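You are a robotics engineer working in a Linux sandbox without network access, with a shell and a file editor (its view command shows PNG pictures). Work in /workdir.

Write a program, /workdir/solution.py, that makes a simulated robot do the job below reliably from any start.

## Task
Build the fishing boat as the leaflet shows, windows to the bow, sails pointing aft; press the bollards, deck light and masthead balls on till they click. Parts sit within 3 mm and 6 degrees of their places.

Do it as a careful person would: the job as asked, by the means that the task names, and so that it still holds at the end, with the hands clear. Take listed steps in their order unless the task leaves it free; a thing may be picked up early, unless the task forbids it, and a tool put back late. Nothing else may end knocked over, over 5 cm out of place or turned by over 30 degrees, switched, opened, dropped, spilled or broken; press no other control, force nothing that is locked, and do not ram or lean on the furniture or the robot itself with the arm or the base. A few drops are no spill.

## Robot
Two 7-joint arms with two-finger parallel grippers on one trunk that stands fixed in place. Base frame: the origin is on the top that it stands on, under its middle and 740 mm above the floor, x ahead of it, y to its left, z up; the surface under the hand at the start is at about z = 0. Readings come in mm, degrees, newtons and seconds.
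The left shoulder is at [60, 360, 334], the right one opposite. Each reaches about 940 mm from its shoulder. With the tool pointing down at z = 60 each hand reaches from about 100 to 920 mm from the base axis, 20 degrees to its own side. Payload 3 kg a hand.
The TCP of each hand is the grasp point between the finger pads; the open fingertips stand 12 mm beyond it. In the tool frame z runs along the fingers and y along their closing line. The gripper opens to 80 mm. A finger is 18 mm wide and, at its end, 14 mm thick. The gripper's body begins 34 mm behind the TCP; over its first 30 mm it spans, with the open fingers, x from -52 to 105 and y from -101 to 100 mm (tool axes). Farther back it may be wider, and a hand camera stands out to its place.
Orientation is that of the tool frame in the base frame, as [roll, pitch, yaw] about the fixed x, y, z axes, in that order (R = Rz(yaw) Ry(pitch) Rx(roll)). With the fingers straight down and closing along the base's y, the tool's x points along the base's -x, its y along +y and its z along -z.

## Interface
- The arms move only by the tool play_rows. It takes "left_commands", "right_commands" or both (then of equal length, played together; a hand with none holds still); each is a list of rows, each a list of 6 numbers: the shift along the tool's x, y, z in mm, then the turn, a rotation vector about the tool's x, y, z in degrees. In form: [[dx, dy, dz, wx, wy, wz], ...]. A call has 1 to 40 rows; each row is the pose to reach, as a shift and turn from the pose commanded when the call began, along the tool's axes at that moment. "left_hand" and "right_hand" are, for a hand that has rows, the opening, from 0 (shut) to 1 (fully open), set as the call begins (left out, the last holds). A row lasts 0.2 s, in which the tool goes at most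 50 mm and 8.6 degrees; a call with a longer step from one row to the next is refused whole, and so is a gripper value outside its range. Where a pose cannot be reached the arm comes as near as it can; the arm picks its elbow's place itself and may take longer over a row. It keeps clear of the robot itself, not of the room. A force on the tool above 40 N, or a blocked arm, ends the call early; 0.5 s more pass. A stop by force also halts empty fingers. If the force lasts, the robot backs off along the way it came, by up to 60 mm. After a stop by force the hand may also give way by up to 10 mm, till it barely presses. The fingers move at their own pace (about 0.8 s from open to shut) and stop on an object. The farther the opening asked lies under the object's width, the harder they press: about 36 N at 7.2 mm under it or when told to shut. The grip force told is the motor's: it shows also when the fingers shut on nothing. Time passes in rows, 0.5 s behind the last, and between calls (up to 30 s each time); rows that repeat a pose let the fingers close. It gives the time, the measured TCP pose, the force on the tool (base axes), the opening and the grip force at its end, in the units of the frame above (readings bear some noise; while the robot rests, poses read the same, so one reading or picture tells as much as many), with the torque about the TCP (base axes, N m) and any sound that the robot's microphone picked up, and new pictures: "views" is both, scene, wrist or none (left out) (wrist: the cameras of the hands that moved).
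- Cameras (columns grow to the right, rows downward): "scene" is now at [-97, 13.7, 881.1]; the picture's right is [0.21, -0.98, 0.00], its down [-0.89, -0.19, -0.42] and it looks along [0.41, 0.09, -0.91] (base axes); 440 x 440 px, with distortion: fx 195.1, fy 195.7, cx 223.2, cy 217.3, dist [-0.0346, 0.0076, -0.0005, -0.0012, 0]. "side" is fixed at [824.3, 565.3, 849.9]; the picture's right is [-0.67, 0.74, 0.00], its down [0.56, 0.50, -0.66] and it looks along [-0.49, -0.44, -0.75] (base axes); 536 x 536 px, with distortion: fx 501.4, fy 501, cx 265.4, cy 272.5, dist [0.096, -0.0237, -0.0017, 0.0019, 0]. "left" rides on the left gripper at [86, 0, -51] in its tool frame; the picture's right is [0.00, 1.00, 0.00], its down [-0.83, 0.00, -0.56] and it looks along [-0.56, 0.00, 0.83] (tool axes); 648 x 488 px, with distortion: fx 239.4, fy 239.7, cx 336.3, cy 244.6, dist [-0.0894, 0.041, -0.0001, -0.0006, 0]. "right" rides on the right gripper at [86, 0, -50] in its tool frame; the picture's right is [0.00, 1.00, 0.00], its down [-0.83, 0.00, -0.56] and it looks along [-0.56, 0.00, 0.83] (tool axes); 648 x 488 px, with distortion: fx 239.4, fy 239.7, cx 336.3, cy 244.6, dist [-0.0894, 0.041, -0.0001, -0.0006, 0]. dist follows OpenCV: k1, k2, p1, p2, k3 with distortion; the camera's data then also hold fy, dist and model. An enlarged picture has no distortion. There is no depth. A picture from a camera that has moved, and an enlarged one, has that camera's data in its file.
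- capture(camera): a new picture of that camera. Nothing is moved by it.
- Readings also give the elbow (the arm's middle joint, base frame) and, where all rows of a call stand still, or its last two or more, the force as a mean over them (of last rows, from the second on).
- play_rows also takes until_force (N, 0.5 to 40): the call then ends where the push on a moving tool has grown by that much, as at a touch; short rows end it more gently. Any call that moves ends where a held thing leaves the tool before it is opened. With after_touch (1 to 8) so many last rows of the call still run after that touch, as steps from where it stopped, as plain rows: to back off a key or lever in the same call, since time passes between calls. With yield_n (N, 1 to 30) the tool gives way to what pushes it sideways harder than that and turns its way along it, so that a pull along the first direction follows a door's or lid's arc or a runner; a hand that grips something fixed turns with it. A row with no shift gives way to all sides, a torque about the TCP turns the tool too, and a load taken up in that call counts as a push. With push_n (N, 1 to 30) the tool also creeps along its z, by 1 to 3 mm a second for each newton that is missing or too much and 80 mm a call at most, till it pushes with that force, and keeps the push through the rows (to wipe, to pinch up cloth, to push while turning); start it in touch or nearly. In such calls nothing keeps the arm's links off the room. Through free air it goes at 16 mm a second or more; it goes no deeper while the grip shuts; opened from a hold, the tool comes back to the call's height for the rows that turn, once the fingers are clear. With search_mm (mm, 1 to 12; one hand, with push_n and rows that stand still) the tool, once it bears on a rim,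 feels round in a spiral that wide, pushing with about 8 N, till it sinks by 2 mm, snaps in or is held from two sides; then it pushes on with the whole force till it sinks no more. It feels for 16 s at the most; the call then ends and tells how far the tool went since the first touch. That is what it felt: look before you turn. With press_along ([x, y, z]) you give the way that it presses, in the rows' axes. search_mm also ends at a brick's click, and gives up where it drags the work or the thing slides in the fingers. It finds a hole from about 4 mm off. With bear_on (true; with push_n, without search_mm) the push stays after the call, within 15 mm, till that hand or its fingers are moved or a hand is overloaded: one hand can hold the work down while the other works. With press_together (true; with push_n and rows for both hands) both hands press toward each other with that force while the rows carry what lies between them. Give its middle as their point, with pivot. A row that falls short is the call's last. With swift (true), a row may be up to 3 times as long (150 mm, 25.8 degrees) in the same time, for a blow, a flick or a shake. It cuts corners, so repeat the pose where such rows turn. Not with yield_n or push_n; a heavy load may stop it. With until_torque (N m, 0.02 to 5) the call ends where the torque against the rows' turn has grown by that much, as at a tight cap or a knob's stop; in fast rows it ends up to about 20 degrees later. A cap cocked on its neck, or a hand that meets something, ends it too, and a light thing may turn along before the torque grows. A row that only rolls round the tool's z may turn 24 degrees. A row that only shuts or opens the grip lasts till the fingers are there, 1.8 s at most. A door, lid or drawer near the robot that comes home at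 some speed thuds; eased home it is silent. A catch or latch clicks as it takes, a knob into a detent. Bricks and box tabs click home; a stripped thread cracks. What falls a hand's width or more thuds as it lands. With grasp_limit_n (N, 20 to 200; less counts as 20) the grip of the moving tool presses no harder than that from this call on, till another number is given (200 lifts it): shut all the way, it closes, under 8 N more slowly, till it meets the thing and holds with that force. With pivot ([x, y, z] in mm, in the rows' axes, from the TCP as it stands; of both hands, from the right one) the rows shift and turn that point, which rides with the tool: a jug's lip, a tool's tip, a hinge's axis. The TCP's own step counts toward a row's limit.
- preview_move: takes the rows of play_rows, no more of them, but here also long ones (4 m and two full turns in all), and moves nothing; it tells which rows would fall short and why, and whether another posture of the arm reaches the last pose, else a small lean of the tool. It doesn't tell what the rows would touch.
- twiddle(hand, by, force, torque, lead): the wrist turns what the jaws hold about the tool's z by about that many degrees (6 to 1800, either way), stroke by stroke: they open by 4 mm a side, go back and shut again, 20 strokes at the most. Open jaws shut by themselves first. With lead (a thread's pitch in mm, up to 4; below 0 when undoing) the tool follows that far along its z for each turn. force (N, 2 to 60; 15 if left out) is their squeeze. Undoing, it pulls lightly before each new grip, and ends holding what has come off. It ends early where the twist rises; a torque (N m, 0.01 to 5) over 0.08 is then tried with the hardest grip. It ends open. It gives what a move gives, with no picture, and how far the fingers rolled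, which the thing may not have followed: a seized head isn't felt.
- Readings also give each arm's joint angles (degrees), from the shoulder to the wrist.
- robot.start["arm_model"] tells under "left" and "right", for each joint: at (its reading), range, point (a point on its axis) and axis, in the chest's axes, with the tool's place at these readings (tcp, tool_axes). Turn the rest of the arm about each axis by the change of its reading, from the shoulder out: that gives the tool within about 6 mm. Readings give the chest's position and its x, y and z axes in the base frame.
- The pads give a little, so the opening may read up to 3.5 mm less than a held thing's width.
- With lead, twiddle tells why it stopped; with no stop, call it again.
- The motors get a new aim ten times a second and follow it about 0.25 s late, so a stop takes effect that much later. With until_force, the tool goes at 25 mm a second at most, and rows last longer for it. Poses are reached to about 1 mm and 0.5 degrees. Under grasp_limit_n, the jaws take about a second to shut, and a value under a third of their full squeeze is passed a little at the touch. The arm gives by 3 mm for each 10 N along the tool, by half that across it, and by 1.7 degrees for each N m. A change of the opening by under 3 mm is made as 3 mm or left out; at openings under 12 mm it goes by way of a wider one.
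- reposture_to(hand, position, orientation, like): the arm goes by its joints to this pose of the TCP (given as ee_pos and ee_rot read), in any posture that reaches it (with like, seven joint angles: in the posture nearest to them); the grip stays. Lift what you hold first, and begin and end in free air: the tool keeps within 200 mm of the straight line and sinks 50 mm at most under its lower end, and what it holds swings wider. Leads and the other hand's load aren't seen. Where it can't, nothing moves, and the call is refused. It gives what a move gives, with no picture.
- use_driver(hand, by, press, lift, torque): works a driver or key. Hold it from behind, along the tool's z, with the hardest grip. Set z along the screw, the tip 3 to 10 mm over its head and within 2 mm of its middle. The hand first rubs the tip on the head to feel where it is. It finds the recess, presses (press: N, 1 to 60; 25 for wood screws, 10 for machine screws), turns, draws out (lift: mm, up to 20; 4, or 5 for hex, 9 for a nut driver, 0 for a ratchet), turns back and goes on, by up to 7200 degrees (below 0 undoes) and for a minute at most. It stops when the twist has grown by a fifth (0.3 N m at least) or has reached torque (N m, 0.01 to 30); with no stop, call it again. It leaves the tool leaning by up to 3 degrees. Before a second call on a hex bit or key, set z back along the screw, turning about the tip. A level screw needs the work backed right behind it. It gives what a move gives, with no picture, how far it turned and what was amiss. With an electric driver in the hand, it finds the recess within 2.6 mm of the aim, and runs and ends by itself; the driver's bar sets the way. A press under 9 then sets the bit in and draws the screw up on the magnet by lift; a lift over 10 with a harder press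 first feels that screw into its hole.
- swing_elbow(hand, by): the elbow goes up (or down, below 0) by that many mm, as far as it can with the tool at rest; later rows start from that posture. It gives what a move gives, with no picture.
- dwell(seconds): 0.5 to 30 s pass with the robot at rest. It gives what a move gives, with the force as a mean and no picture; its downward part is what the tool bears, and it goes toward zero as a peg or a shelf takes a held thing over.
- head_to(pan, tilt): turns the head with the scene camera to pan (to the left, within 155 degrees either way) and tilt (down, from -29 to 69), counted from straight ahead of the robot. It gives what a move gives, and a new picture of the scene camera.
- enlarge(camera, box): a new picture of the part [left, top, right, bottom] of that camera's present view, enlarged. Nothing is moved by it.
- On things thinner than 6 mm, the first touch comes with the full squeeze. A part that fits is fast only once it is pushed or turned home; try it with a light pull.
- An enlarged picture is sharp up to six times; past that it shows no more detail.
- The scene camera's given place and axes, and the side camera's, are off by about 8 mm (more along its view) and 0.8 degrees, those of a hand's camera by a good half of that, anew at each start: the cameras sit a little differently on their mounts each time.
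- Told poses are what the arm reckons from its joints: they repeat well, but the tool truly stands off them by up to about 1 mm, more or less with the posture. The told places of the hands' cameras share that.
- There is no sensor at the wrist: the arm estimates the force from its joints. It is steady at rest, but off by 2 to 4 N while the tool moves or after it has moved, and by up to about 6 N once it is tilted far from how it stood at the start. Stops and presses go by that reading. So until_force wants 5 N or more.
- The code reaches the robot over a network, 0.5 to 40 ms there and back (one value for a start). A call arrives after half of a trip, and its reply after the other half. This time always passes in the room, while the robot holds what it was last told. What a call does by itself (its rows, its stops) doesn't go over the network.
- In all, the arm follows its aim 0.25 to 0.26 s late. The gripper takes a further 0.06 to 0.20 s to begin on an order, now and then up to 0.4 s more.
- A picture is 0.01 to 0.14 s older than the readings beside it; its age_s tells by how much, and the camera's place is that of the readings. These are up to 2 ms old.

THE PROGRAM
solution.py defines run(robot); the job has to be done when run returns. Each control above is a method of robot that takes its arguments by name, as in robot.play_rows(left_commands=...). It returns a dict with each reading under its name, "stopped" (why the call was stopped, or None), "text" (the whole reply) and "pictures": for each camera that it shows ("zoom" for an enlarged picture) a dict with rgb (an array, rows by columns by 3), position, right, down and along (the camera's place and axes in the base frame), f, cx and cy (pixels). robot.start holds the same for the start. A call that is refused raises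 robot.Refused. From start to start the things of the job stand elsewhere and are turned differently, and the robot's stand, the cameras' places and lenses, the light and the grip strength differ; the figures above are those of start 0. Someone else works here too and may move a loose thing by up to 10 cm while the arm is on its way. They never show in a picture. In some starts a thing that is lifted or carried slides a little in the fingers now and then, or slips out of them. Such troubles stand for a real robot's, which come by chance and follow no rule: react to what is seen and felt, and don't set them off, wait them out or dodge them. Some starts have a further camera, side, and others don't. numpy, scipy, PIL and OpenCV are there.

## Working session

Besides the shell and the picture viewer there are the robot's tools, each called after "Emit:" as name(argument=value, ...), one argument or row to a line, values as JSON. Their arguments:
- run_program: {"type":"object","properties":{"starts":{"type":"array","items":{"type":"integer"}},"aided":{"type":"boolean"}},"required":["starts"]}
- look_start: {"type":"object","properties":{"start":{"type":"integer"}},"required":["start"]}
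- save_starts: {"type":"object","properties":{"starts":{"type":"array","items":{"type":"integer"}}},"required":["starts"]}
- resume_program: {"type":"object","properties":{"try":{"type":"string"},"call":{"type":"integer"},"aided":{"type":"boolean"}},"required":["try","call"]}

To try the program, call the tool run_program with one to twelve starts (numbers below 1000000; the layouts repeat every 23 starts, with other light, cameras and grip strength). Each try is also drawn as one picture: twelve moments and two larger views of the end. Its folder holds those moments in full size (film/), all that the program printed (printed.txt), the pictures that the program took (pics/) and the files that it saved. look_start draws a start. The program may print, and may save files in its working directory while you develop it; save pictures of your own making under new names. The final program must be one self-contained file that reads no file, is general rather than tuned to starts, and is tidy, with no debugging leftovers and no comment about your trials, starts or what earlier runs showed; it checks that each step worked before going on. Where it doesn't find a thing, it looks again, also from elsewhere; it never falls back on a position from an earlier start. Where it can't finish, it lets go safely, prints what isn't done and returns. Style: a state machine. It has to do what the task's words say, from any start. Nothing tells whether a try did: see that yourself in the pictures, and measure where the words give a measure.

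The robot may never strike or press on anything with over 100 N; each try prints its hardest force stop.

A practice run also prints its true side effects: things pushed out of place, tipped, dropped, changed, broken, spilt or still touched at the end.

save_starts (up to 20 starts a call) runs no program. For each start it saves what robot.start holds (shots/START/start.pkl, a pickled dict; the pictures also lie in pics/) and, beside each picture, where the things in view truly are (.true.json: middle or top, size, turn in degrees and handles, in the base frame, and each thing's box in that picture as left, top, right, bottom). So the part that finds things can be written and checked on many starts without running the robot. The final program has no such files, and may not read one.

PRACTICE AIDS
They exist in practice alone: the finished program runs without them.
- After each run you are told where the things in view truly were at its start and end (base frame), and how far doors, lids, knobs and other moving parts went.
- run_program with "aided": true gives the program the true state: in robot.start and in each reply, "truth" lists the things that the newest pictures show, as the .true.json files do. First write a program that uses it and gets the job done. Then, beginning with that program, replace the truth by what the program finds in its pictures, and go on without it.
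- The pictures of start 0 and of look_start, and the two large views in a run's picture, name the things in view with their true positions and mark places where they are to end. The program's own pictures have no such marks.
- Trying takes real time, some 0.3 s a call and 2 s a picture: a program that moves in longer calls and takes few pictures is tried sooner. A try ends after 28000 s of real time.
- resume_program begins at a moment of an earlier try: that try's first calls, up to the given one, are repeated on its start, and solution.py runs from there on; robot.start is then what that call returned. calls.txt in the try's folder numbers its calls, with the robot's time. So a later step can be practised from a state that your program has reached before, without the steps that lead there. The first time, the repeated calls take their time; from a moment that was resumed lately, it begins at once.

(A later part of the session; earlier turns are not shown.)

```bash
cd /workdir; cat src/b_vision.py src/d_arm.py
```

```text
# ---------------------------------------------------------------- fitting shapes to pictures


class View:
    """One picture with its camera. `told` is the camera's pose as reported, `pose` as calibrated."""

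    def __init__(self, picture, correction=np.eye(4)):
        self.rgb = np.ascontiguousarray(picture["rgb"])
        self.size = np.array(self.rgb.shape[1::-1])
        axes = np.array([picture["right"], picture["down"], picture["along"]], float).T
        self.told = frame(picture["position"], rotation=Rotation.from_matrix(axes).as_matrix())
        self.pose = self.told @ correction
        self.focal = np.array([picture["f"], picture.get("fy", picture["f"])], float)
        self.centre = np.array([picture["cx"], picture["cy"]], float) - 0.5
        self.dist = np.array(picture.get("dist", np.zeros(5)), float)
        self.screens = []
        self._tensors = {}

    def pixels(self, points):
        """Pixels of points given in the camera's axes."""
        flat = points[..., :2] / np.maximum(points[..., 2:], 1e-3)
        if self.dist.any():
            r2 = np.minimum(np.sum(flat ** 2, -1, keepdims=True), 4.0)
            flat = flat * (1 + self.dist[0] * r2 + self.dist[1] * r2 ** 2 + self.dist[4] * r2 ** 3)
        return flat * self.focal + self.centre

    def project(self, points):
        """Pixels of points given in the base frame."""
        return self.pixels(carry(inverse(self.pose), points))

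    def within(self, pixels, border=0):
        return np.all((pixels >= border) & (pixels <= self.size - 1 - border), -1)

    def colours(self, points):
        """The picture's colours at those of the base-frame points that it shows."""
        pixels = self.project(points)
        pixels = pixels[self.within(pixels)].round().astype(int)
        return self.rgb[pixels[:, 1], pixels[:, 0]].astype(float)

    def contrast(self, pixels, normals, blur):
        """How sharply the colour changes across the given lines, less how much it changes along them."""
        if blur not in self._tensors:
            tones = cv2.GaussianBlur(np.log(self.rgb.astype(np.float32) + 40), (0, 0), blur)
            gx, gy = (cv2.Sobel(tones, cv2.CV_32F, *d, scale=blur / 8) for d in ((1, 0), (0, 1)))
            self._tensors[blur] = np.dstack([(gx * gx).sum(2), (gx * gy).sum(2), (gy * gy).sum(2)])
        t = cv2.remap(self._tensors[blur], pixels.astype(np.float32), None, cv2.INTER_LINEAR)
        nx, ny = normals[:, :1], normals[:, 1:]
        across = t[..., 0] * nx * nx + 2 * t[..., 1] * nx * ny + t[..., 2] * ny * ny
        return np.sqrt(np.maximum(across - 2 * (t[..., 0] + t[..., 2] - across), 0))


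class Sight:
    """The visible edge points of a shape in one view. `relative` is the shape's pose in the camera's axes."""

    def __init__(self, view, shape, relative, limit=700):
        eye = inverse(relative)[:3, 3]
        chosen = shape.outline(eye)
        seen = carry(relative, shape.points[chosen])
        chosen = chosen[(seen[:, 2] > 20) & view.within(view.pixels(seen), 4)]
        chosen = chosen[~shape.hides(eye, shape.points[chosen])]
        for other, pose in view.screens:
            into = inverse(pose) @ view.pose
            chosen = chosen[~other.hides(into[:3, 3], carry(into @ relative, shape.points[chosen]), 0.4)]
        self.view = view
        self.chosen = chosen[::1 + len(chosen) // limit]
        self.points = shape.points[self.chosen]
        self.pixels = self.at(relative)
        along = unit(view.pixels(carry(relative, self.points + 0.1 * shape.tangents[self.chosen])) - self.pixels)
        self.normals = along[:, ::-1] * [1, -1]

    def at(self, relative):
        return self.view.pixels(carry(relative, self.points))

    def edges(self, width):
        """For each point: how far along its normal the best edge lies, and how clear that edge is (0 to 1)."""
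        offsets = span(width + 1, 0.5)
        probes = self.pixels[:, None] + offsets[:, None] * self.normals[:, None]
        strength = self.view.contrast(probes, self.normals, 1.0)
        left, mid, right = strength[:, :-2], strength[:, 1:-1], strength[:, 2:]
        clear = mid ** 2 / (mid ** 2 + FAINT_EDGE ** 2) * ((mid > left) & (mid >= right))
        best = np.argmax(clear * np.sqrt(np.sqrt(mid)) * np.exp(-(offsets[1:-1] / width) ** 2), 1)
        left, mid, right, clear = (a[np.arange(len(best)), best] for a in (left, mid, right, clear))
        between = np.clip(0.25 * (left - right) / np.minimum(left - 2 * mid + right, -1e-9), -0.5, 0.5)
        return offsets[1:-1][best] + between, clear


FAINT_EDGE = 0.02


def search(view, shape, poses, shifts, blur=2.0):
    """The pose, out of `poses` each moved by each of `shifts`, whose edges match the picture best."""
    best, best_score = poses[0], -1.0
    to_camera = inverse(view.pose)
    moves = shifts @ to_camera[:3, :3].T
    for pose in poses:
        sight = Sight(view, shape, to_camera @ pose, 250)
        if len(sight.points) < 10:
            continue
        probes = view.pixels(carry(to_camera @ pose, sight.points)[:, None] + moves)
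        strength = view.contrast(probes, sight.normals, blur)
        scores = (strength / (strength + 3 * FAINT_EDGE)).sum(0) / (len(sight.points) + 10)
        if scores.max() > best_score:
            best, best_score = shifted(pose, shifts[scores.argmax()]), scores.max()
    return best, best_score


def fit(pairs, relatives, spread, widths=(8, 5, 3, 2, 2), start=None):
    """Adjusts parameters until shapes lie on the pictures' edges.

    pairs: (view, shape); relatives(x): each shape's pose in its camera's axes; spread: how far from zero each
    parameter is expected. Returns the parameters and the share of edge points that were found in place.
    """
    spread = np.asarray(spread, float)
    x = np.zeros(len(spread)) if start is None else np.array(start, float)
    share = 0.0
    for width in widths:
        sights = [Sight(view, shape, relative) for (view, shape), relative in zip(pairs, relatives(x))]
        used = [k for k, sight in enumerate(sights) if len(sight.points)]
        if sum(len(sight.points) for sight in sights) < 12:
            return x, 0.0
        offset, clear = (np.concatenate(c) for c in zip(*(sights[k].edges(width) for k in used)))

        def moved(y):
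            poses = relatives(y)
            return np.concatenate([np.sum((sights[k].at(poses[k]) - sights[k].pixels) * sights[k].normals, 1)
                                   for k in used])

        slope = np.stack([moved(x + step) / 0.01 for step in 0.01 * np.eye(len(x))], 1)
        change = np.zeros(len(x))
        for _ in range(5):
            miss = offset - slope @ change
            weight = 0.05 * clear / (1 + (miss / (0.4 * width)) ** 2) ** 2
            change = np.linalg.solve((slope.T * weight) @ slope + np.diag(spread ** -2),
                                     (slope.T * weight) @ offset - x / spread ** 2)
        x = x + change
        share = float(np.mean((np.abs(offset - slope @ change) < 1.3) * clear))
    return x, share


def refine(views, shape, pose, spread, widths=(8, 5, 3, 2, 2), about=(0, 0, 0)):
    """Fits a shape's pose to the views; spread: shift along, and turn about, the base axes at `about`."""
    pivot = frame(carry(pose, about))

    def moved(x):
        return pivot @ nudge(x) @ inverse(pivot) @ pose

    x, share = fit([(view, shape) for view in views],
                   lambda y: [inverse(view.pose) @ moved(y) for view in views],
                   np.maximum(spread, 1e-3), widths)
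    return moved(x), share

# ---------------------------------------------------------------- the arms' kinematics

UPPER_ARM = np.array([82.5, 0.0, 316.0])
FOREARM = np.array([-82.5, 0.0, 384.0])
WRIST_TO_TOOL = np.array([-88.0, 0.0, 207.0])
CAMERA_PLACE = np.array([86.0, 0.0, -51.0])
CAMERA_ANGLE = 34.0
FINGERS_DOWN = np.diag([-1.0, 1.0, -1.0])


def turns(axis, degrees):
    """Rotation matrices about the y (1) or z (2) axis for an array of angles."""
    angle = np.radians(degrees)
    out = np.zeros(angle.shape + (3, 3))
    a, b = (axis + 1) % 3, (axis + 2) % 3
    out[..., axis, axis] = 1
    out[..., a, a] = out[..., b, b] = np.cos(angle)
    out[..., b, a], out[..., a, b] = np.sin(angle), -np.sin(angle)
    return out


def tool_pose(xyz, yaw, tilt=0.0):
    """The tool with its fingers down, turned about the vertical; a positive tilt lifts its camera."""
    return frame(xyz, yaw) @ frame(rotation=FINGERS_DOWN @ spin([0, tilt, 0]))


class Arm:
    """Forward and inverse kinematics of one arm; joint angles in degrees, one posture to a row."""

    def __init__(self, name, start):
        model = start["arm_model"][name]
        self.name = name
        self.side = np.sign(model["axis"][0][2])
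        self.shoulder = np.round(np.add(start["chest position"], model["point"][0]))
        self.low, self.high = np.array(model["range"], float).T

    def links(self, q):
        """Axes (n, 7, 3, 3) and origins (n, 7, 3) of the links behind the seven joints; the last is the tool."""
        q = np.atleast_2d(q)
        axes = [turns(2, self.side * q[:, 0])]
        for k in range(1, 7):
            axes.append(axes[-1] @ (turns(1, q[:, k]) if k % 2 else turns(2, self.side * q[:, k])))
        shoulder = np.tile(self.shoulder, (len(q), 1))
        elbow = shoulder + axes[2] @ UPPER_ARM
        wrist = elbow + axes[3] @ FOREARM
        origins = [shoulder, shoulder, shoulder, elbow, wrist, wrist, wrist + axes[5] @ WRIST_TO_TOOL]
        return np.stack(axes, 1), np.stack(origins, 1)

    def tool(self, q):
        axes, origins = self.links(q)
        return frame(origins[0, 6], rotation=axes[0, 6])

    def slack(self, q):
        """How far the joint nearest to an end is from it."""
        return np.minimum(q - self.low, self.high - q).min(-1)

    def postures(self, poses, step=4.0):
        """All postures for the tool poses, the last joint taken in steps: (index of the pose, posture)."""
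        last = np.arange(self.low[6] + step, self.high[6], step)
        index = np.repeat(np.arange(len(poses)), len(last))
        q7 = np.tile(last, len(poses))
        axes6 = poses[index, :3, :3] @ turns(2, -self.side * q7)
        reach = poses[index, :3, 3] - axes6 @ WRIST_TO_TOOL - self.shoulder
        upper, fore = np.linalg.norm(UPPER_ARM), np.linalg.norm(FOREARM)
        crook = math.degrees(math.atan2(UPPER_ARM[0], UPPER_ARM[2]) - math.atan2(FOREARM[0], FOREARM[2]))
        with np.errstate(invalid="ignore"):
            q4 = crook + np.degrees(np.arccos((np.sum(reach ** 2, 1) - upper ** 2 - fore ** 2) / (2 * upper * fore)))
            in4 = turns(1, -q4) @ UPPER_ARM + FOREARM
            in6 = np.einsum("nij,ni->nj", axes6, reach)
            roll = np.degrees(np.arcsin(-in6[:, 1] / in4[:, 0]))
        found = []
        for q5 in (roll, wrap(180 - roll)):
            q6 = np.degrees(np.arctan2(in4[:, 0] * np.cos(np.radians(q5)), in4[:, 2]) - np.arctan2(in6[:, 0], in6[:, 2]))
            axes3 = axes6 @ turns(1, -q6) @ turns(2, -q5) @ turns(1, -q4)
            for way in (1, -1):
                q1 = np.degrees(np.arctan2(way * axes3[:, 1, 2], way * axes3[:, 0, 2]))
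                q2 = way * np.degrees(np.arccos(np.clip(axes3[:, 2, 2], -1, 1)))
                q3 = np.degrees(np.arctan2(way * axes3[:, 2, 1], -way * axes3[:, 2, 0]))
                found.append(np.c_[self.side * q1, q2, self.side * q3, q4, self.side * q5, wrap(q6 - 70) + 70, q7])
        found = np.concatenate(found)
        possible = self.slack(found) > 0
        return np.tile(index, 4)[possible], found[possible]

    def follow(self, q, poses):
        """The postures that the least joint motion leads to, from q to nearby poses; NaN where there is none."""
        q = np.array(q, float, ndmin=2)
        for _ in range(5):
            axes, origins = self.links(q)
            tool = origins[:, 6]
            spins = np.stack([axes[:, k, :, 1] if k % 2 else self.side * axes[:, k, :, 2] for k in range(7)], 1)
            jacobian = np.concatenate([np.cross(spins, tool[:, None] - origins), 200 * spins], 2).transpose(0, 2, 1)
            miss = np.c_[poses[..., :3, 3] - tool,
                         100 * np.cross(axes[:, 6], poses[..., :3, :3], axisa=-2, axisb=-2).sum(1)]
            damped = jacobian @ jacobian.transpose(0, 2, 1) + 25 * np.eye(6)
            q = q + np.degrees(np.einsum("nij,ni->nj", jacobian, np.linalg.solve(damped, miss[..., None])[..., 0]))
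        q[~(np.linalg.norm(miss, axis=1) < 1.0)] = np.nan
        return q
```

```bash
cd /workdir; cat dev/x_lib.py dev/geo.py dev/off.py; cat dev/x4.py; ls runs/008_start0
```

```text
import numpy as np, cv2, json, pickle
from scipy.spatial.transform import Rotation as Rot
def unit(v): v=np.asarray(v,float); return v/np.linalg.norm(v)
def Rz(a): return Rot.from_euler('z',a,degrees=True).as_matrix()
def Ry(a): return Rot.from_euler('y',a,degrees=True).as_matrix()
def Rx(a): return Rot.from_euler('x',a,degrees=True).as_matrix()
DOWN=np.diag([-1.,1.,-1.])
def ori(yaw,tilt=0): return Rz(yaw)@DOWN@Ry(tilt)
class X:
    def __init__(s,robot):
        s.robot=robot; s.r=robot.start; s.n=0; s.log=[]
    def pose(s,h):
        return np.array(s.r[h+'_ee_pos']), Rot.from_euler('xyz',s.r[h+'_ee_rot'],degrees=True).as_matrix()
    def rows(s,h,p,R,step=45,turn=8,hold=0,spin=0):
        p0,R0=s.pose(h)
        d=R0.T@(np.asarray(p,float)-p0); w=Rot.from_matrix(R0.T@R).as_rotvec(degrees=True)
        n=max(1,int(np.ceil(max(np.linalg.norm(d)/step,np.linalg.norm(w)/turn))))
        rows=[list(np.r_[d,w]*k/n) for k in range(1,n+1)]
        return rows+[rows[-1]]*hold
    def play(s,h,rows,grip=None,**k):
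        k[h+'_commands']=[[float(v) for v in r] for r in rows]
        if grip is not None: k[h+'_hand']=float(grip/80)
        s.r=s.robot.play_rows(**k)
        if s.r['stopped']: print('STOP',s.r['stopped'])
        return s.r
    def move(s,h,p,R,step=45,grip=None,hold=1,**k):
        for it in range(3):
            rows=s.rows(h,p,R,step,hold=hold)
            s.play(h,rows[:40],grip,**k)
            if len(rows)<=40: break
        e=s.pose(h)[0]-p
        if np.linalg.norm(e)>1.5: print('short',h,np.round(p),np.round(e,1), s.r['text'][:200])
        return s.r
    def keep(s,name,pic,h=None):
        d=dict(pic); d['state']={k:v for k,v in s.r.items() if k not in('pictures','text','arm_model')}; d['hand']=h
        cv2.imwrite(name+'.png',d.pop('rgb')[:,:,::-1]); pickle.dump(d,open(name+'.pkl','wb'))
    def zoom(s,cam,box,name):
        s.last=s.robot.enlarge(camera=cam,box=[int(v) for v in box]); z=s.last['pictures']['zoom']; s.keep(name,z,cam); return z
    def cap(s,cam,name):
        z=s.robot.capture(camera=cam)['pictures'][cam]; s.keep(name,z,cam); return z
    def camera(s,h):
        p,R=s.pose(h); st=s.robot.start; c=st['pictures'][h]
        p0=np.array(st[h+'_ee_pos']); R0=Rot.from_euler('xyz',st[h+'_ee_rot'],degrees=True).as_matrix()
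        C=np.array([c['right'],c['down'],c['along']]).T
        return p+R@R0.T@(c['position']-p0), R@R0.T@C, c
    def zoom_at(s,h,P,times,name):
        o,C,c=s.camera(h); q=C.T@(np.asarray(P,float)-o)
        uv,_=cv2.projectPoints(q[None],np.zeros(3),np.zeros(3),np.array([[c['f'],0,c['cx']],[0,c['fy'],c['cy']],[0,0,1]]),np.array(c['dist']))
        u,v=uv.ravel(); w=648/times; hh=488/times
        u=np.clip(u-w/2,0,648-w); v=np.clip(v-hh/2,0,488-hh)
        return s.zoom(h,[u,v,u+w,v+hh],name)
    def aim(s,h,P,yaw,dist,tilt=0,off=0,**k):
        R=ori(yaw,tilt); a=np.radians(34+off)
        t=np.array([86,0,-51.])+dist*np.array([-np.sin(a),0,np.cos(a)])
        return s.move(h,np.asarray(P,float)-R@t,R,**k)
    def cyl(s,h,p,R):
        S=np.array([60,360 if h=='left' else -360]); d=np.asarray(p[:2])-S
        az=np.degrees(np.arctan2(d[1],d[0])); yaw=np.degrees(np.arctan2(-R[0,1],R[1,1]))
        mid=-45 if h=='left' else 45
        rel=(yaw-az-mid+180)%360-180+mid
        lean=Rot.from_matrix(ori(yaw).T@R).as_rotvec(degrees=True)
        return np.r_[az,np.linalg.norm(d),p[2],rel,lean]
    def uncyl(s,h,c):
        S=np.array([60,360 if h=='left' else -360]); a=np.radians(c[0])
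        return np.r_[S+c[1]*np.array([np.cos(a),np.sin(a)]),c[2]], ori(c[0]+c[3])@Rot.from_rotvec(c[4:],degrees=True).as_matrix()
    def go(s,h,p,R,z=None,grip=None,hold=2):
        a=s.cyl(h,*s.pose(h)); b=s.cyl(h,p,R); pts=[a]
        if z is not None:
            a2=a.copy(); a2[2]=max(z,a[2]); b2=b.copy(); b2[2]=max(z,b[2]); pts+=[a2,b2]
        pts.append(b); path=[]
        for u,v in zip(pts,pts[1:]):
            d=v-u
            n=int(np.ceil(max(np.linalg.norm([np.radians(d[0])*max(u[1],v[1]),d[1],d[2]])/45,(abs(d[0]+d[3])+np.linalg.norm(d[4:]))/8)))
            path+=[s.uncyl(h,u+d*k/n) for k in range(1,n+1)]
        if not path: path=[(p,R)]
        path+=[path[-1]]*hold
        while path:
            p0,R0=s.pose(h); part,path=path[:36],path[36:]
            s.play(h,[np.r_[R0.T@(q-p0),Rot.from_matrix(R0.T@Q).as_rotvec(degrees=True)] for q,Q in part],grip)
        e=s.pose(h)[0]-p
        if np.linalg.norm(e)>1.5: print('short',h,np.round(p),np.round(e,1),s.r[h+'_joint angles'])
    def view(s,h,P,yaw,dist,tilt=0,off=0,z=230):
        R=ori(yaw,tilt); a=np.radians(34+off)
        t=np.array([86,0,-51.])+dist*np.array([-np.sin(a),0,np.cos(a)])
        s.go(h,np.asarray(P,float)-R@t,R,z)
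import sys; sys.path.insert(0,'/workdir')
from off import load, CAL0
from mont import mont
for f in ['head','a_geometry','b_vision']: exec(open(f'/workdir/src/{f}.py').read())
def V(name,cal=CAL0): return View(load(name),nudge(cal))
def draw(view,items,scale=1):
    im=cv2.resize(view.rgb[:,:,::-1],None,fx=scale,fy=scale,interpolation=cv2.INTER_CUBIC).copy()
    for shape,pose in items:
        s=Sight(view,shape,inverse(view.pose)@pose,3000)
        if not len(s.points): continue
        off,cl=s.edges(2)
        for p,o,c in zip(s.pixels,off,cl):
            cv2.circle(im,tuple(np.round(((p+.5)*scale-.5)*8).astype(int)),8,(0,255,0) if abs(o)<1.3 and c>.4 else (255,0,255),-1,cv2.LINE_AA,3)
    return im
def learn(views,build,par,free,pose,pspread,widths=(10,8,6,4,3,2,2,2),each=0.1,sig=2.0):
    """fit named dimensions and the pose; each view may shift a little"""
    par=dict(par); n=len(free); x=np.zeros(n+6+3*len(views))
    spread=np.r_[np.full(n,sig),np.maximum(pspread,1e-3),np.full(3*len(views),each)]
    orig=Shape.samples
    def mk(x): return build({**par,**{k:par[k]+v for k,v in zip(free,x)}})
    def rel(x,k): return inverse(views[k].pose)@frame(x[n+6+3*k:n+9+3*k])@pose@nudge(x[n:n+6])
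    for w in widths:
        cnt=[]
        Shape.samples=staticmethod(lambda l,s:(cnt.append(orig(l,s)),cnt[0])[1])
        sh=mk(x); S=[Sight(v,sh,rel(x,k),3000) for k,v in enumerate(views)]
        U=[k for k,s in enumerate(S) if len(s.points)]
        off,cl=(np.concatenate(c) for c in zip(*(S[k].edges(w) for k in U)))
        J=[]
        for i in range(len(x)):
            y=x.copy(); y[i]+=.01; s2=mk(y) if i<n else sh
            J.append(np.concatenate([np.sum((views[k].pixels(carry(rel(y,k),s2.points[S[k].chosen]))-S[k].pixels)*S[k].normals,1) for k in U])/.01)
        J=np.array(J).T; ch=np.zeros(len(x))
        for _ in range(6):
            m=off-J@ch; wt=.2*cl/(1+(m/(.4*w))**2)**2
            A=(J.T*wt)@J+np.diag(spread**-2.); ch=np.linalg.solve(A,(J.T*wt)@off-x/spread**2)
        x+=ch; Shape.samples=staticmethod(orig)
    sd=np.sqrt(np.diag(np.linalg.inv(A)))
    P=pose@nudge(x[n:n+6])
    print(' '.join(f'{k}={par[k]+v:.2f}({s:.2f})' for k,v,s in zip(free,x,sd)),'| pose',np.round(P[:3,3],2),np.round(spin_of(P),2),'share %.2f'%np.mean((abs(off-J@ch)<1.3)*cl))
    return mk(x),[frame(x[n+6+3*k:n+9+3*k])@P for k in range(len(views))]
import numpy as np, cv2, pickle, glob, sys
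from scipy.spatial.transform import Rotation as Rot
from scipy.optimize import least_squares
def load(name):
    d=pickle.load(open(name+'.pkl','rb')); d['rgb']=cv2.imread(name+'.png')[:,:,::-1].copy()
    h=d['hand']; d['C']=np.array([d['right'],d['down'],d['along']]).T
    if h in('left','right'):
        d['p']=np.array(d['state'][h+'_ee_pos']); d['R']=Rot.from_euler('xyz',d['state'][h+'_ee_rot'],degrees=True).as_matrix()
    return d
def orth(C):
    u,s,vt=np.linalg.svd(C); return u@vt
def corrected(d,c):
    C=orth(d['C']); return d['position']+C@c[:3], C@Rot.from_rotvec(c[3:6],degrees=True).as_matrix()
CAL0=np.load('/workdir/dev/cal0_right.npy')
def ray(d,u,v,c=CAL0):
    o,C=corrected(d,c); r=C@np.array([(u+.5-d['cx'])/d['f'],(v+.5-d['cy'])/d['f'],1]); return o,r/np.linalg.norm(r)
def tri(obs):
    A=np.zeros((3,3));b=np.zeros(3)
    for d,u,v in obs:
        o,r=ray(d,u,v); M=np.eye(3)-np.outer(r,r); A+=M; b+=M@o
    return np.linalg.solve(A,b)
def on(d,u,v,axis,val):
    o,r=ray(d,u,v); return o+r*(val-o[axis])/r[axis]
import time
def run(robot):
    x=X(robot); A={h:Arm(h,robot.start) for h in('left','right')}
    def rep(h,q):
        T=A[h].tool(np.array(q,float)); t0=x.r['time']; q0=np.array(x.r[h+'_joint angles'])
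        try:
            x.r=robot.reposture_to(hand=h,position=[float(v) for v in T[:3,3]],orientation=[float(v) for v in Rot.from_matrix(T[:3,:3]).as_euler('xyz',degrees=True)],like=[float(v) for v in q])
            print('REP',h,'dq',np.round(np.array(q)-q0),'t',round(x.r['time']-t0,1),'err',np.round(np.array(x.r[h+'_joint angles'])-q,1),np.round(x.pose(h)[0]-T[:3,3],1),x.r['stopped'],x.r['text'].split('time:')[0][:200], x.r[h+'_ft_force'])
        except robot.Refused as e: print('REFUSED',h,np.round(q),e)
    def best(h,T,near=None):
        i,Q=A[h].postures(T[None],2); c=-np.minimum(A[h].slack(Q),25)+.1*np.abs(Q[:,2])+.05*np.abs(Q[:,4]) if near is None else np.abs(Q-near).sum(1)
        return Q[np.argmin(c)]
    rep('left',best('left',tool_pose([400,380,350],0)))
    rep('right',best('right',tool_pose([400,-380,350],0)))
    x.cap('side','s0'); x.zoom('side',[200,0,400,200],'s0z')
    rep('right',best('right',tool_pose([300,-100,250],180,0)))
    x.cap('right','r0'); x.zoom_at('right',[0,0,80],2.5,'r0z'); x.cap('side','s1')
    rep('right',best('right',tool_pose([250,-160,170],140,-30)))
    x.cap('right','r1'); x.zoom_at('right',[0,0,80],2,'r1z')
    rep('right',best('right',tool_pose([400,-380,350],0)))
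    rep('left',best('left',tool_pose([260,120,220],-130,-15)))
    x.cap('left','l0'); x.zoom_at('left',[0,0,80],2,'l0z'); x.zoom_at('left',[60,-360,150],2.5,'l0b')
    rep('left',best('left',tool_pose([420,60,260],-120,-30)))
    x.cap('left','l1'); x.zoom_at('left',[60,-360,150],2.5,'l1b')
    rep('right',[16,0,-11,150,100,40,23])
    rep('right',[16,8,-11,165,160,15,23])
    x.cap('left','l2'); x.zoom_at('left',[120,-360,200],2.2,'l2b'); x.zoom('side',[0,0,268,268],'s2')
    x.r=robot.dwell(seconds=1); print(x.r['text'])
    rep('right',[-70,-20,0,100,0,80,0])
    x.cap('left','l3');x.zoom_at('left',[60,-360,150],2.5,'l3b')
    rep('left',best('left',tool_pose([340,-300,200],-170,0)))
    x.cap('left','l4'); x.zoom('side',[0,0,400,400],'s3')
    rep('left',best('left',tool_pose([400,380,350],0)))
    rep('right',best('right',tool_pose([400,-380,350],0)))
    q=np.array(x.r['right_joint angles'])
    for d in (1,5,20): q=q+d*np.array([1,0,0,0,0,0,0]); rep('right',q)
    q=q+np.array([0,0,0,0,0,0,-200]); rep('right',q)
    x.zoom('right',[150,290,520,488],'f80')
    for w in (40,15,0):
        x.play('right',[[0]*6]*3,w); print(w,x.r['time'],x.r['right_grip_width'],x.r['right_grip_force']); x.zoom('right',[240,290,430,433],f'f{w}')
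calls.txt
f0.pkl
f0.png
f15.pkl
f15.png
f40.pkl
f40.png
f80.pkl
f80.png
film
film.png
l0.pkl
l0.png
l0b.pkl
l0b.png
l0z.pkl
l0z.png
l1.pkl
l1.png
l1b.pkl
l1b.png
l2.pkl
l2.png
l2b.pkl
l2b.png
l3.pkl
l3.png
l3b.pkl
l3b.png
l4.pkl
l4.png
pics
printed.txt
r0.pkl
r0.png
r0z.pkl
r0z.png
r1.pkl
r1.png
r1z.pkl
r1z.png
s0.pkl
s0.png
s0z.pkl
s0z.png
s1.pkl
s1.png
s2.pkl
s2.png
s3.pkl
s3.png
solution.py
```

```bash
cd /workdir; R=runs/008_start0; python3 mont.py v/m1.png 3 0.9 $R/s0.png $R/s1.png $R/s2.png $R/s3.png $R/s0z.png $R/r0.png; python3 mont.py v/m2.png 3 0.8 $R/r0z.png $R/r1z.png $R/l0z.png $R/l0b.png $R/l1b.png $R/l2b.png $R/l2.png $R/l3b.png $R/l4.png; python3 mont.py v/m3.png 2 1 $R/f80.png $R/f40.png $R/f15.png $R/f0.png; cat $R/printed.txt
```

```text
REP left dq [ 25. -14.   0.  10.  -0.   4.  25.] t 1.5 err [-0.1 -0.2  0.2  0.2  0.  -0.1  0.2] [-0.3 -0.7  0.1] None  [-0.6, 1.5, 0.3]
REP right dq [-40. -43.  -5.  39.  -0.   4. -45.] t 1.9 err [-0.1  0.   0.  -0.   0.1  0.1 -0.3] [-0.3 -0.4  0.1] None  [2.1, 1.2, 1.7]
REP right dq [  50.   11.    1.    8.    1.  -19. -130.] t 3.9 err [ 0.9 -0.1 -0.8  0.1 -0.8  0.1  0.7] [-0.5 -0.1  0.1] None  [-0.3, 0.4, 1.2]
REP right dq [-16.   3.   2.  11.  40.   2.  -5.] t 1.9 err [ 0.9  0.2 -0.9  0.  -0.3 -0.4  0.4] [ 0.5  0.1 -0.4] None  [-0.1, 1.9, 3.3]
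REP right dq [-35. -14.  -1. -19. -40.  17. 134.] t 4.0 err [-0.2 -0.1  0.1  0.1  0.2 -0.   0. ] [-0.3 -0.2 -0.1] None  [0.8, -0.6, 0.7]
REP left dq [ 47.   5.   1.  17.  22. -22. -98.] t 3.0 err [ 0.8 -0.2 -0.8  0.2 -0.7 -0.3  0.6] [-0.1 -0.   0. ] None  [0.7, 1.4, 0.6]
REP left dq [ -2.  26. -11. -30.  16.   8. -13.] t 1.9 err [-0.9  0.1  0.9 -0.1 -0.1  0.2  0. ] [ 0.2  0.2 -0.3] None  [-1.1, 1.4, 1.5]
REP right dq [ 19.  39. -10.  -2. 100. -27.  26.] t 3.2 err [-5.2  0.   5.2  0.1  0.3  0.1 -0.3] [-0.4 -0.3 -0.4] None  [-0.6, 1.0, 1.0]
REP right dq [  5.   8.  -5.  15.  60. -25.   0.] t 2.2 err [-4.3  0.   3.6  0.   0.9  0.1 -1.5] [-0.2  0.2 -0.6] None  [1.6, -1.4, 0.0]
time: 25.2
left_ee_pos: [419.8, 59.9, 259.9]
left_ee_rot: [-180.0, 29.8, 59.9]
left_ft_force: [-1.0, 1.3, 1.2]
left_mean force: [-0.95, 1.26, 1.15]
left_torque: [-0.1, -0.13, 0.07]
left_grip_width: 80.0
left_grip_force: 0.2
left_joint angles: [42.0, -7.1, -10.7, 139.9, 36.9, 52.7, -112.9]
left_elbow: [101.1, 344.1, 658.0]
right_ee_pos: [313.9, -355.7, 40.2]
right_ee_rot: [-175.0, -21.2, 1.8]
right_ft_force: [1.6, -1.3, 0.0]
right_mean force: [1.59, -1.31, 0.01]
right_torque: [0.09, 0.21, -0.08]
right_grip_width: 80.0
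right_grip_force: 0.0
right_joint angles: [11.7, 8.0, -7.3, 164.9, 160.6, 15.1, 21.6]
right_elbow: [185.2, -345.0, 635.8]
chest position: [0.2, -0.0, 334.1]
chest axes: [[1.0, 0.0, 0.0], [0.0, 1.0, 0.0], [0.0, 0.0, 1.0]]
head pan, tilt: [12.3, 65.4]
REP right dq [ -82.  -28.    7.  -65. -161.   65.  -22.] t 4.5 err [ 1.6  0.  -1.3  0.  -0.3  0.1  0.2] [-0.7 -0.3 -0.3] None  [-0.5, 2.2, -2.0]
REP left dq [ 25.  45.  11. -56. -37.   6.  10.] t 2.4 err [-0.9  0.2  1.3 -0.3 -1.2  0.3  0.8] [-0.3 -0.3 -0.3] None  [1.3, 0.5, 0.1]
REP left dq [-69. -76.  -2.  68.   1.   8.  99.] t 3.2 err [ 0.2 -0.2 -0.2  0.2 -0.1 -0.2  0. ] [-0.2  0.2 -0.4] None  [1.0, -0.6, 1.8]
REP right dq [ 66. -19.   1.  52.  -0. -13.  -3.] t 2.7 err [-0.  -0.1 -0.1  0.1  0.1 -0.1 -0.1] [-0.1 -0.2 -0.6] None  [-0.4, 1.1, -0.2]
REP right dq [1. 0. 0. 0. 0. 0. 0.] t 0.7 err [-0.5  0.   0.4 -0.1  0.3  0.1 -0.1] [-0.2 -0.3  0.2] None  [0.2, -0.7, -0.9]
REP right dq [ 6.  0. -0.  0. -0. -0.  0.] t 0.9 err [-0.3  0.   0.3  0.   0.1  0.  -0.1] [0.1 0.2 0.2] None  [-0.7, -0.4, 2.2]
REP right dq [20.  0. -0.  0. -0.  0.  0.] t 1.3 err [ 0.5  0.  -0.4  0.  -0.3  0.   0.2] [0.1 0.  0. ] None  [1.0, -1.5, -0.3]
REP right dq [  -0.    0.    0.    0.    0.    0. -200.] t 5.5 err [ 2.2 -0.1 -2.   0.1 -1.3 -0.1  1.1] [-0.1 -0.2 -0.2] None  [-0.4, -0.2, 2.0]
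40 48.0 40.0 0.0
15 49.6 15.0 0.1
0 51.0 0.0 28.1
```

View /workdir/v/m1.png

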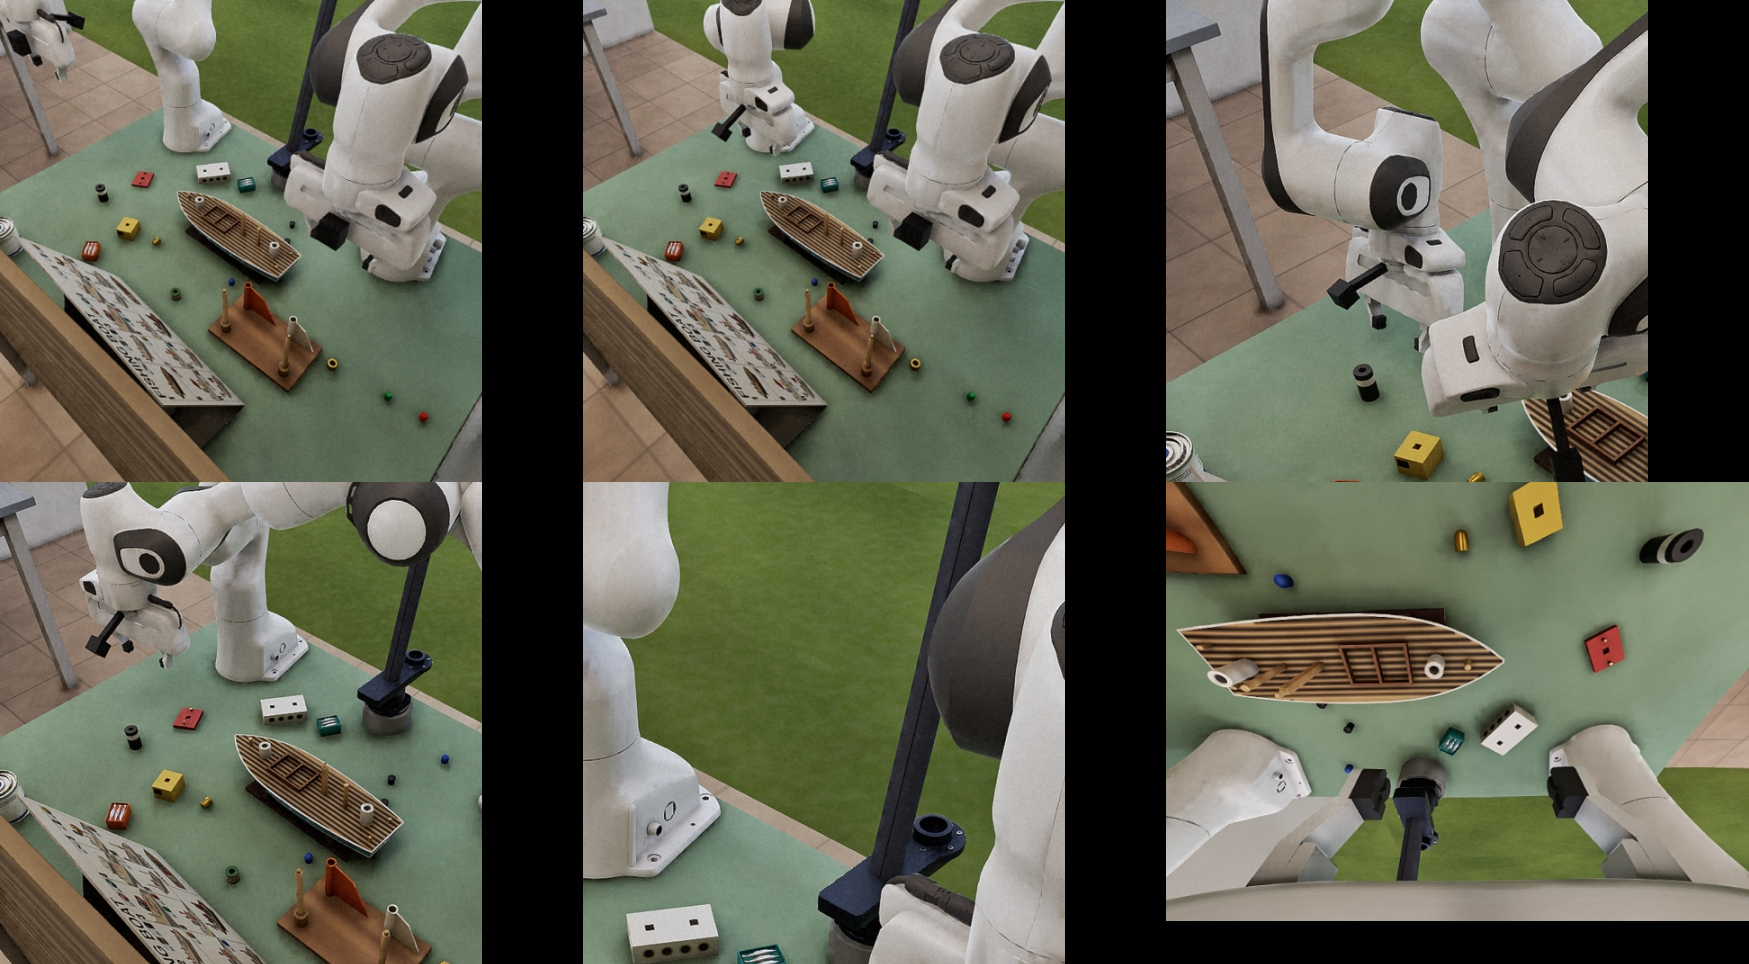

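View /workdir/v/m2.png

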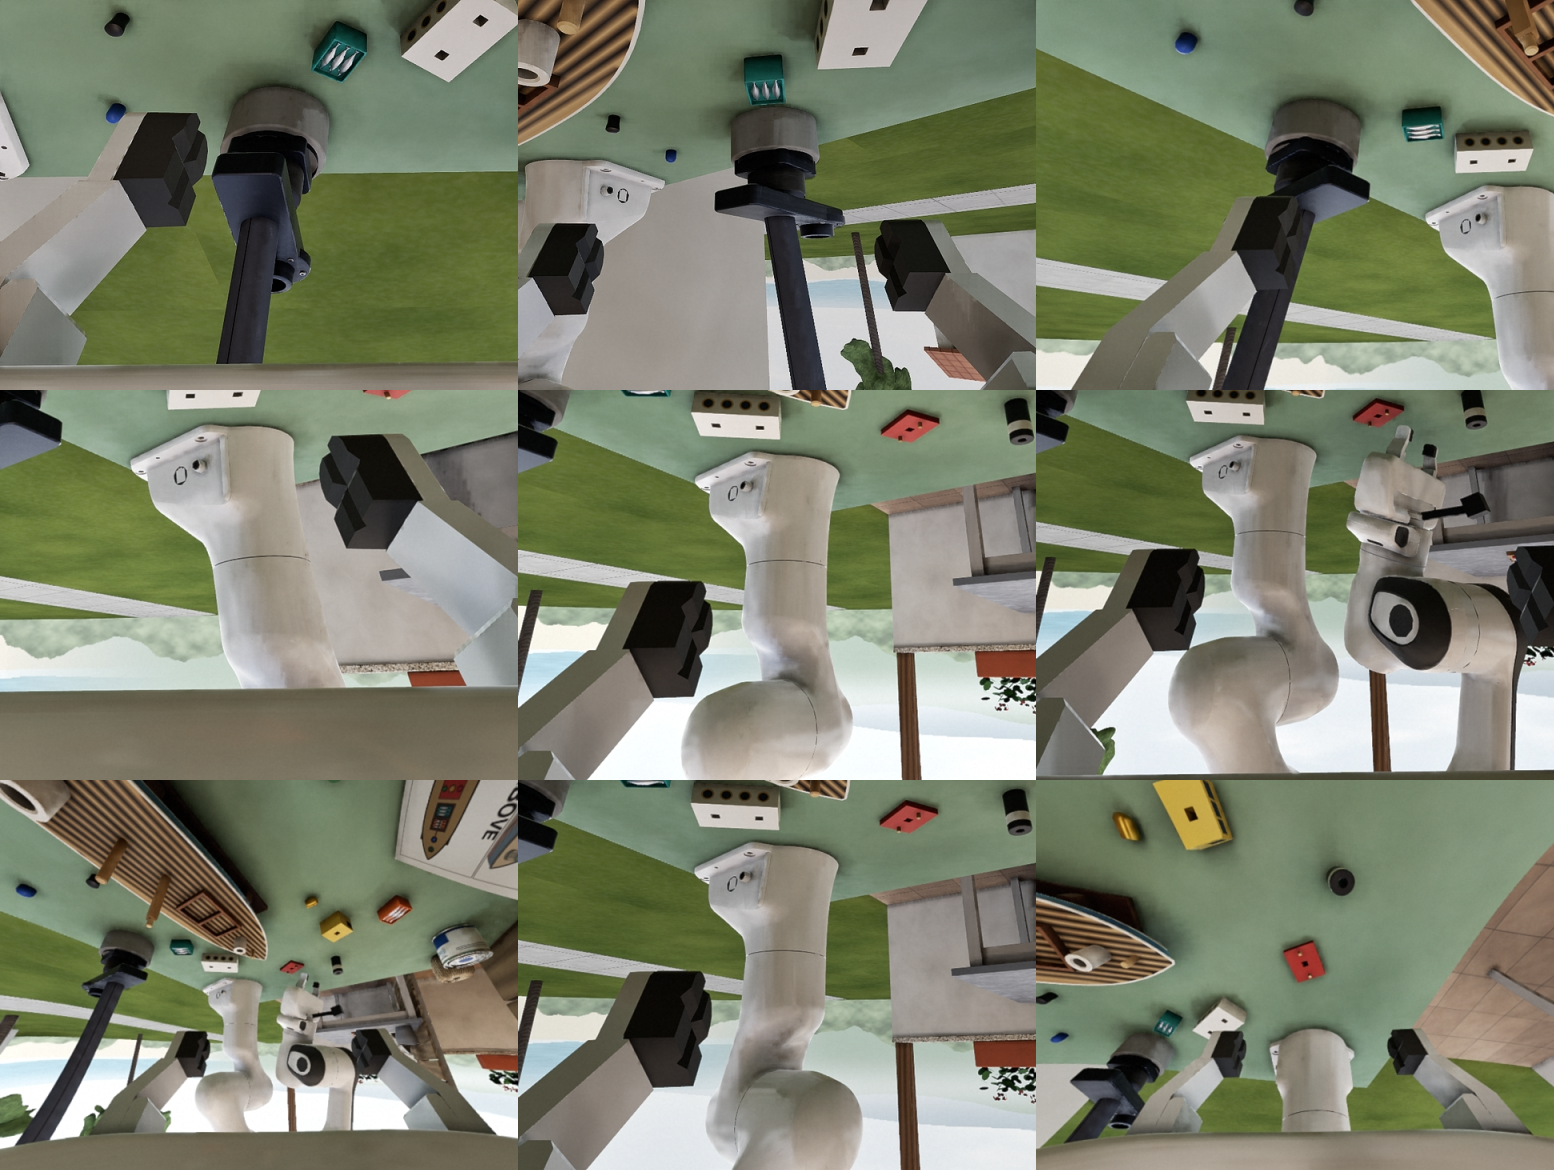

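View /workdir/v/m3.png

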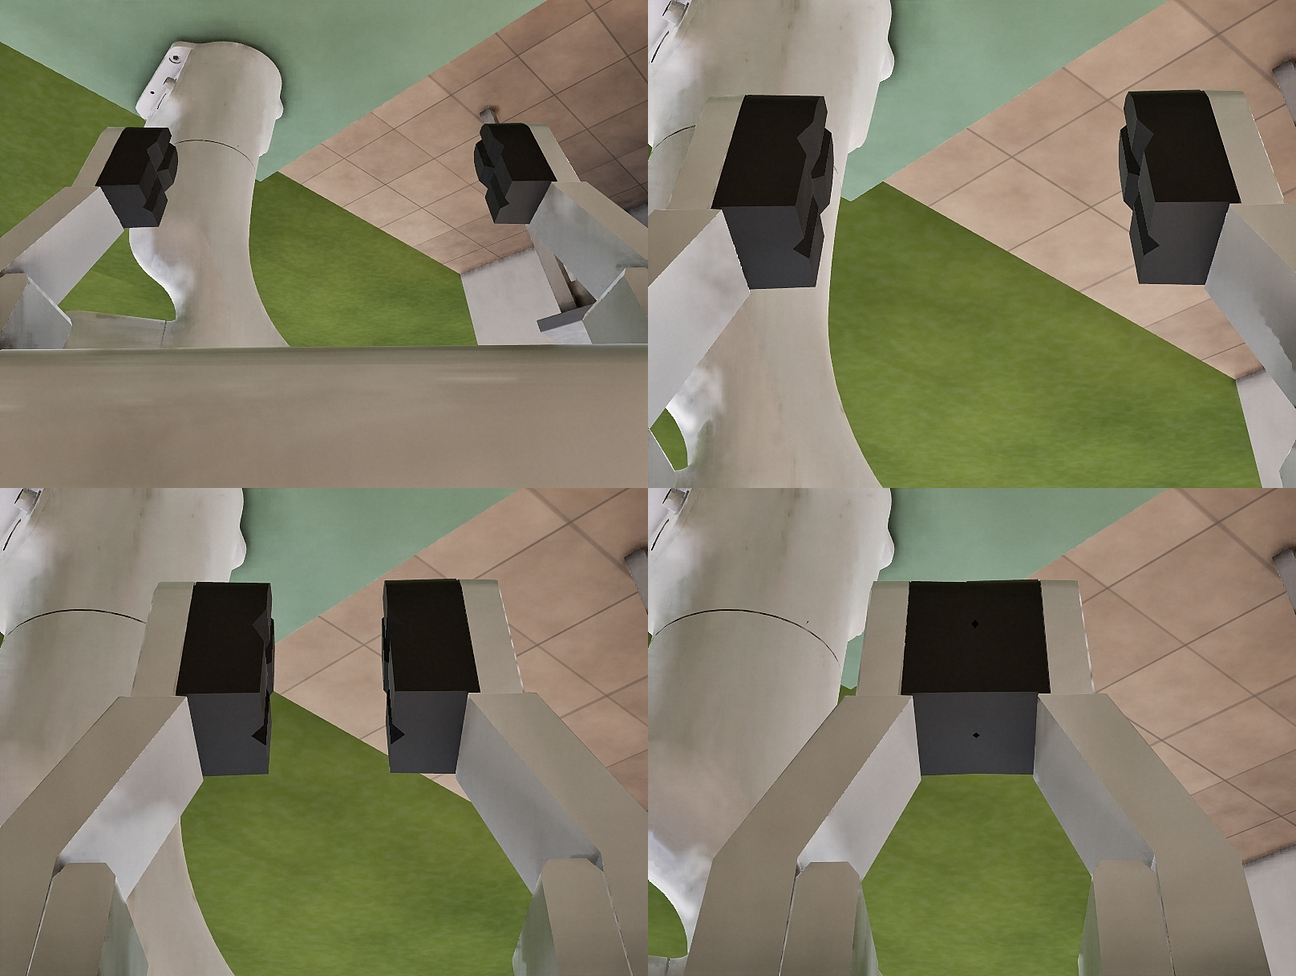

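```bash
cd /workdir; R=runs/008_start0; python3 mont.py v/m1.png 2 1.3 $R/r0z.png $R/r1z.png $R/l0z.png $R/l0b.png
```

```text
(no output)
```

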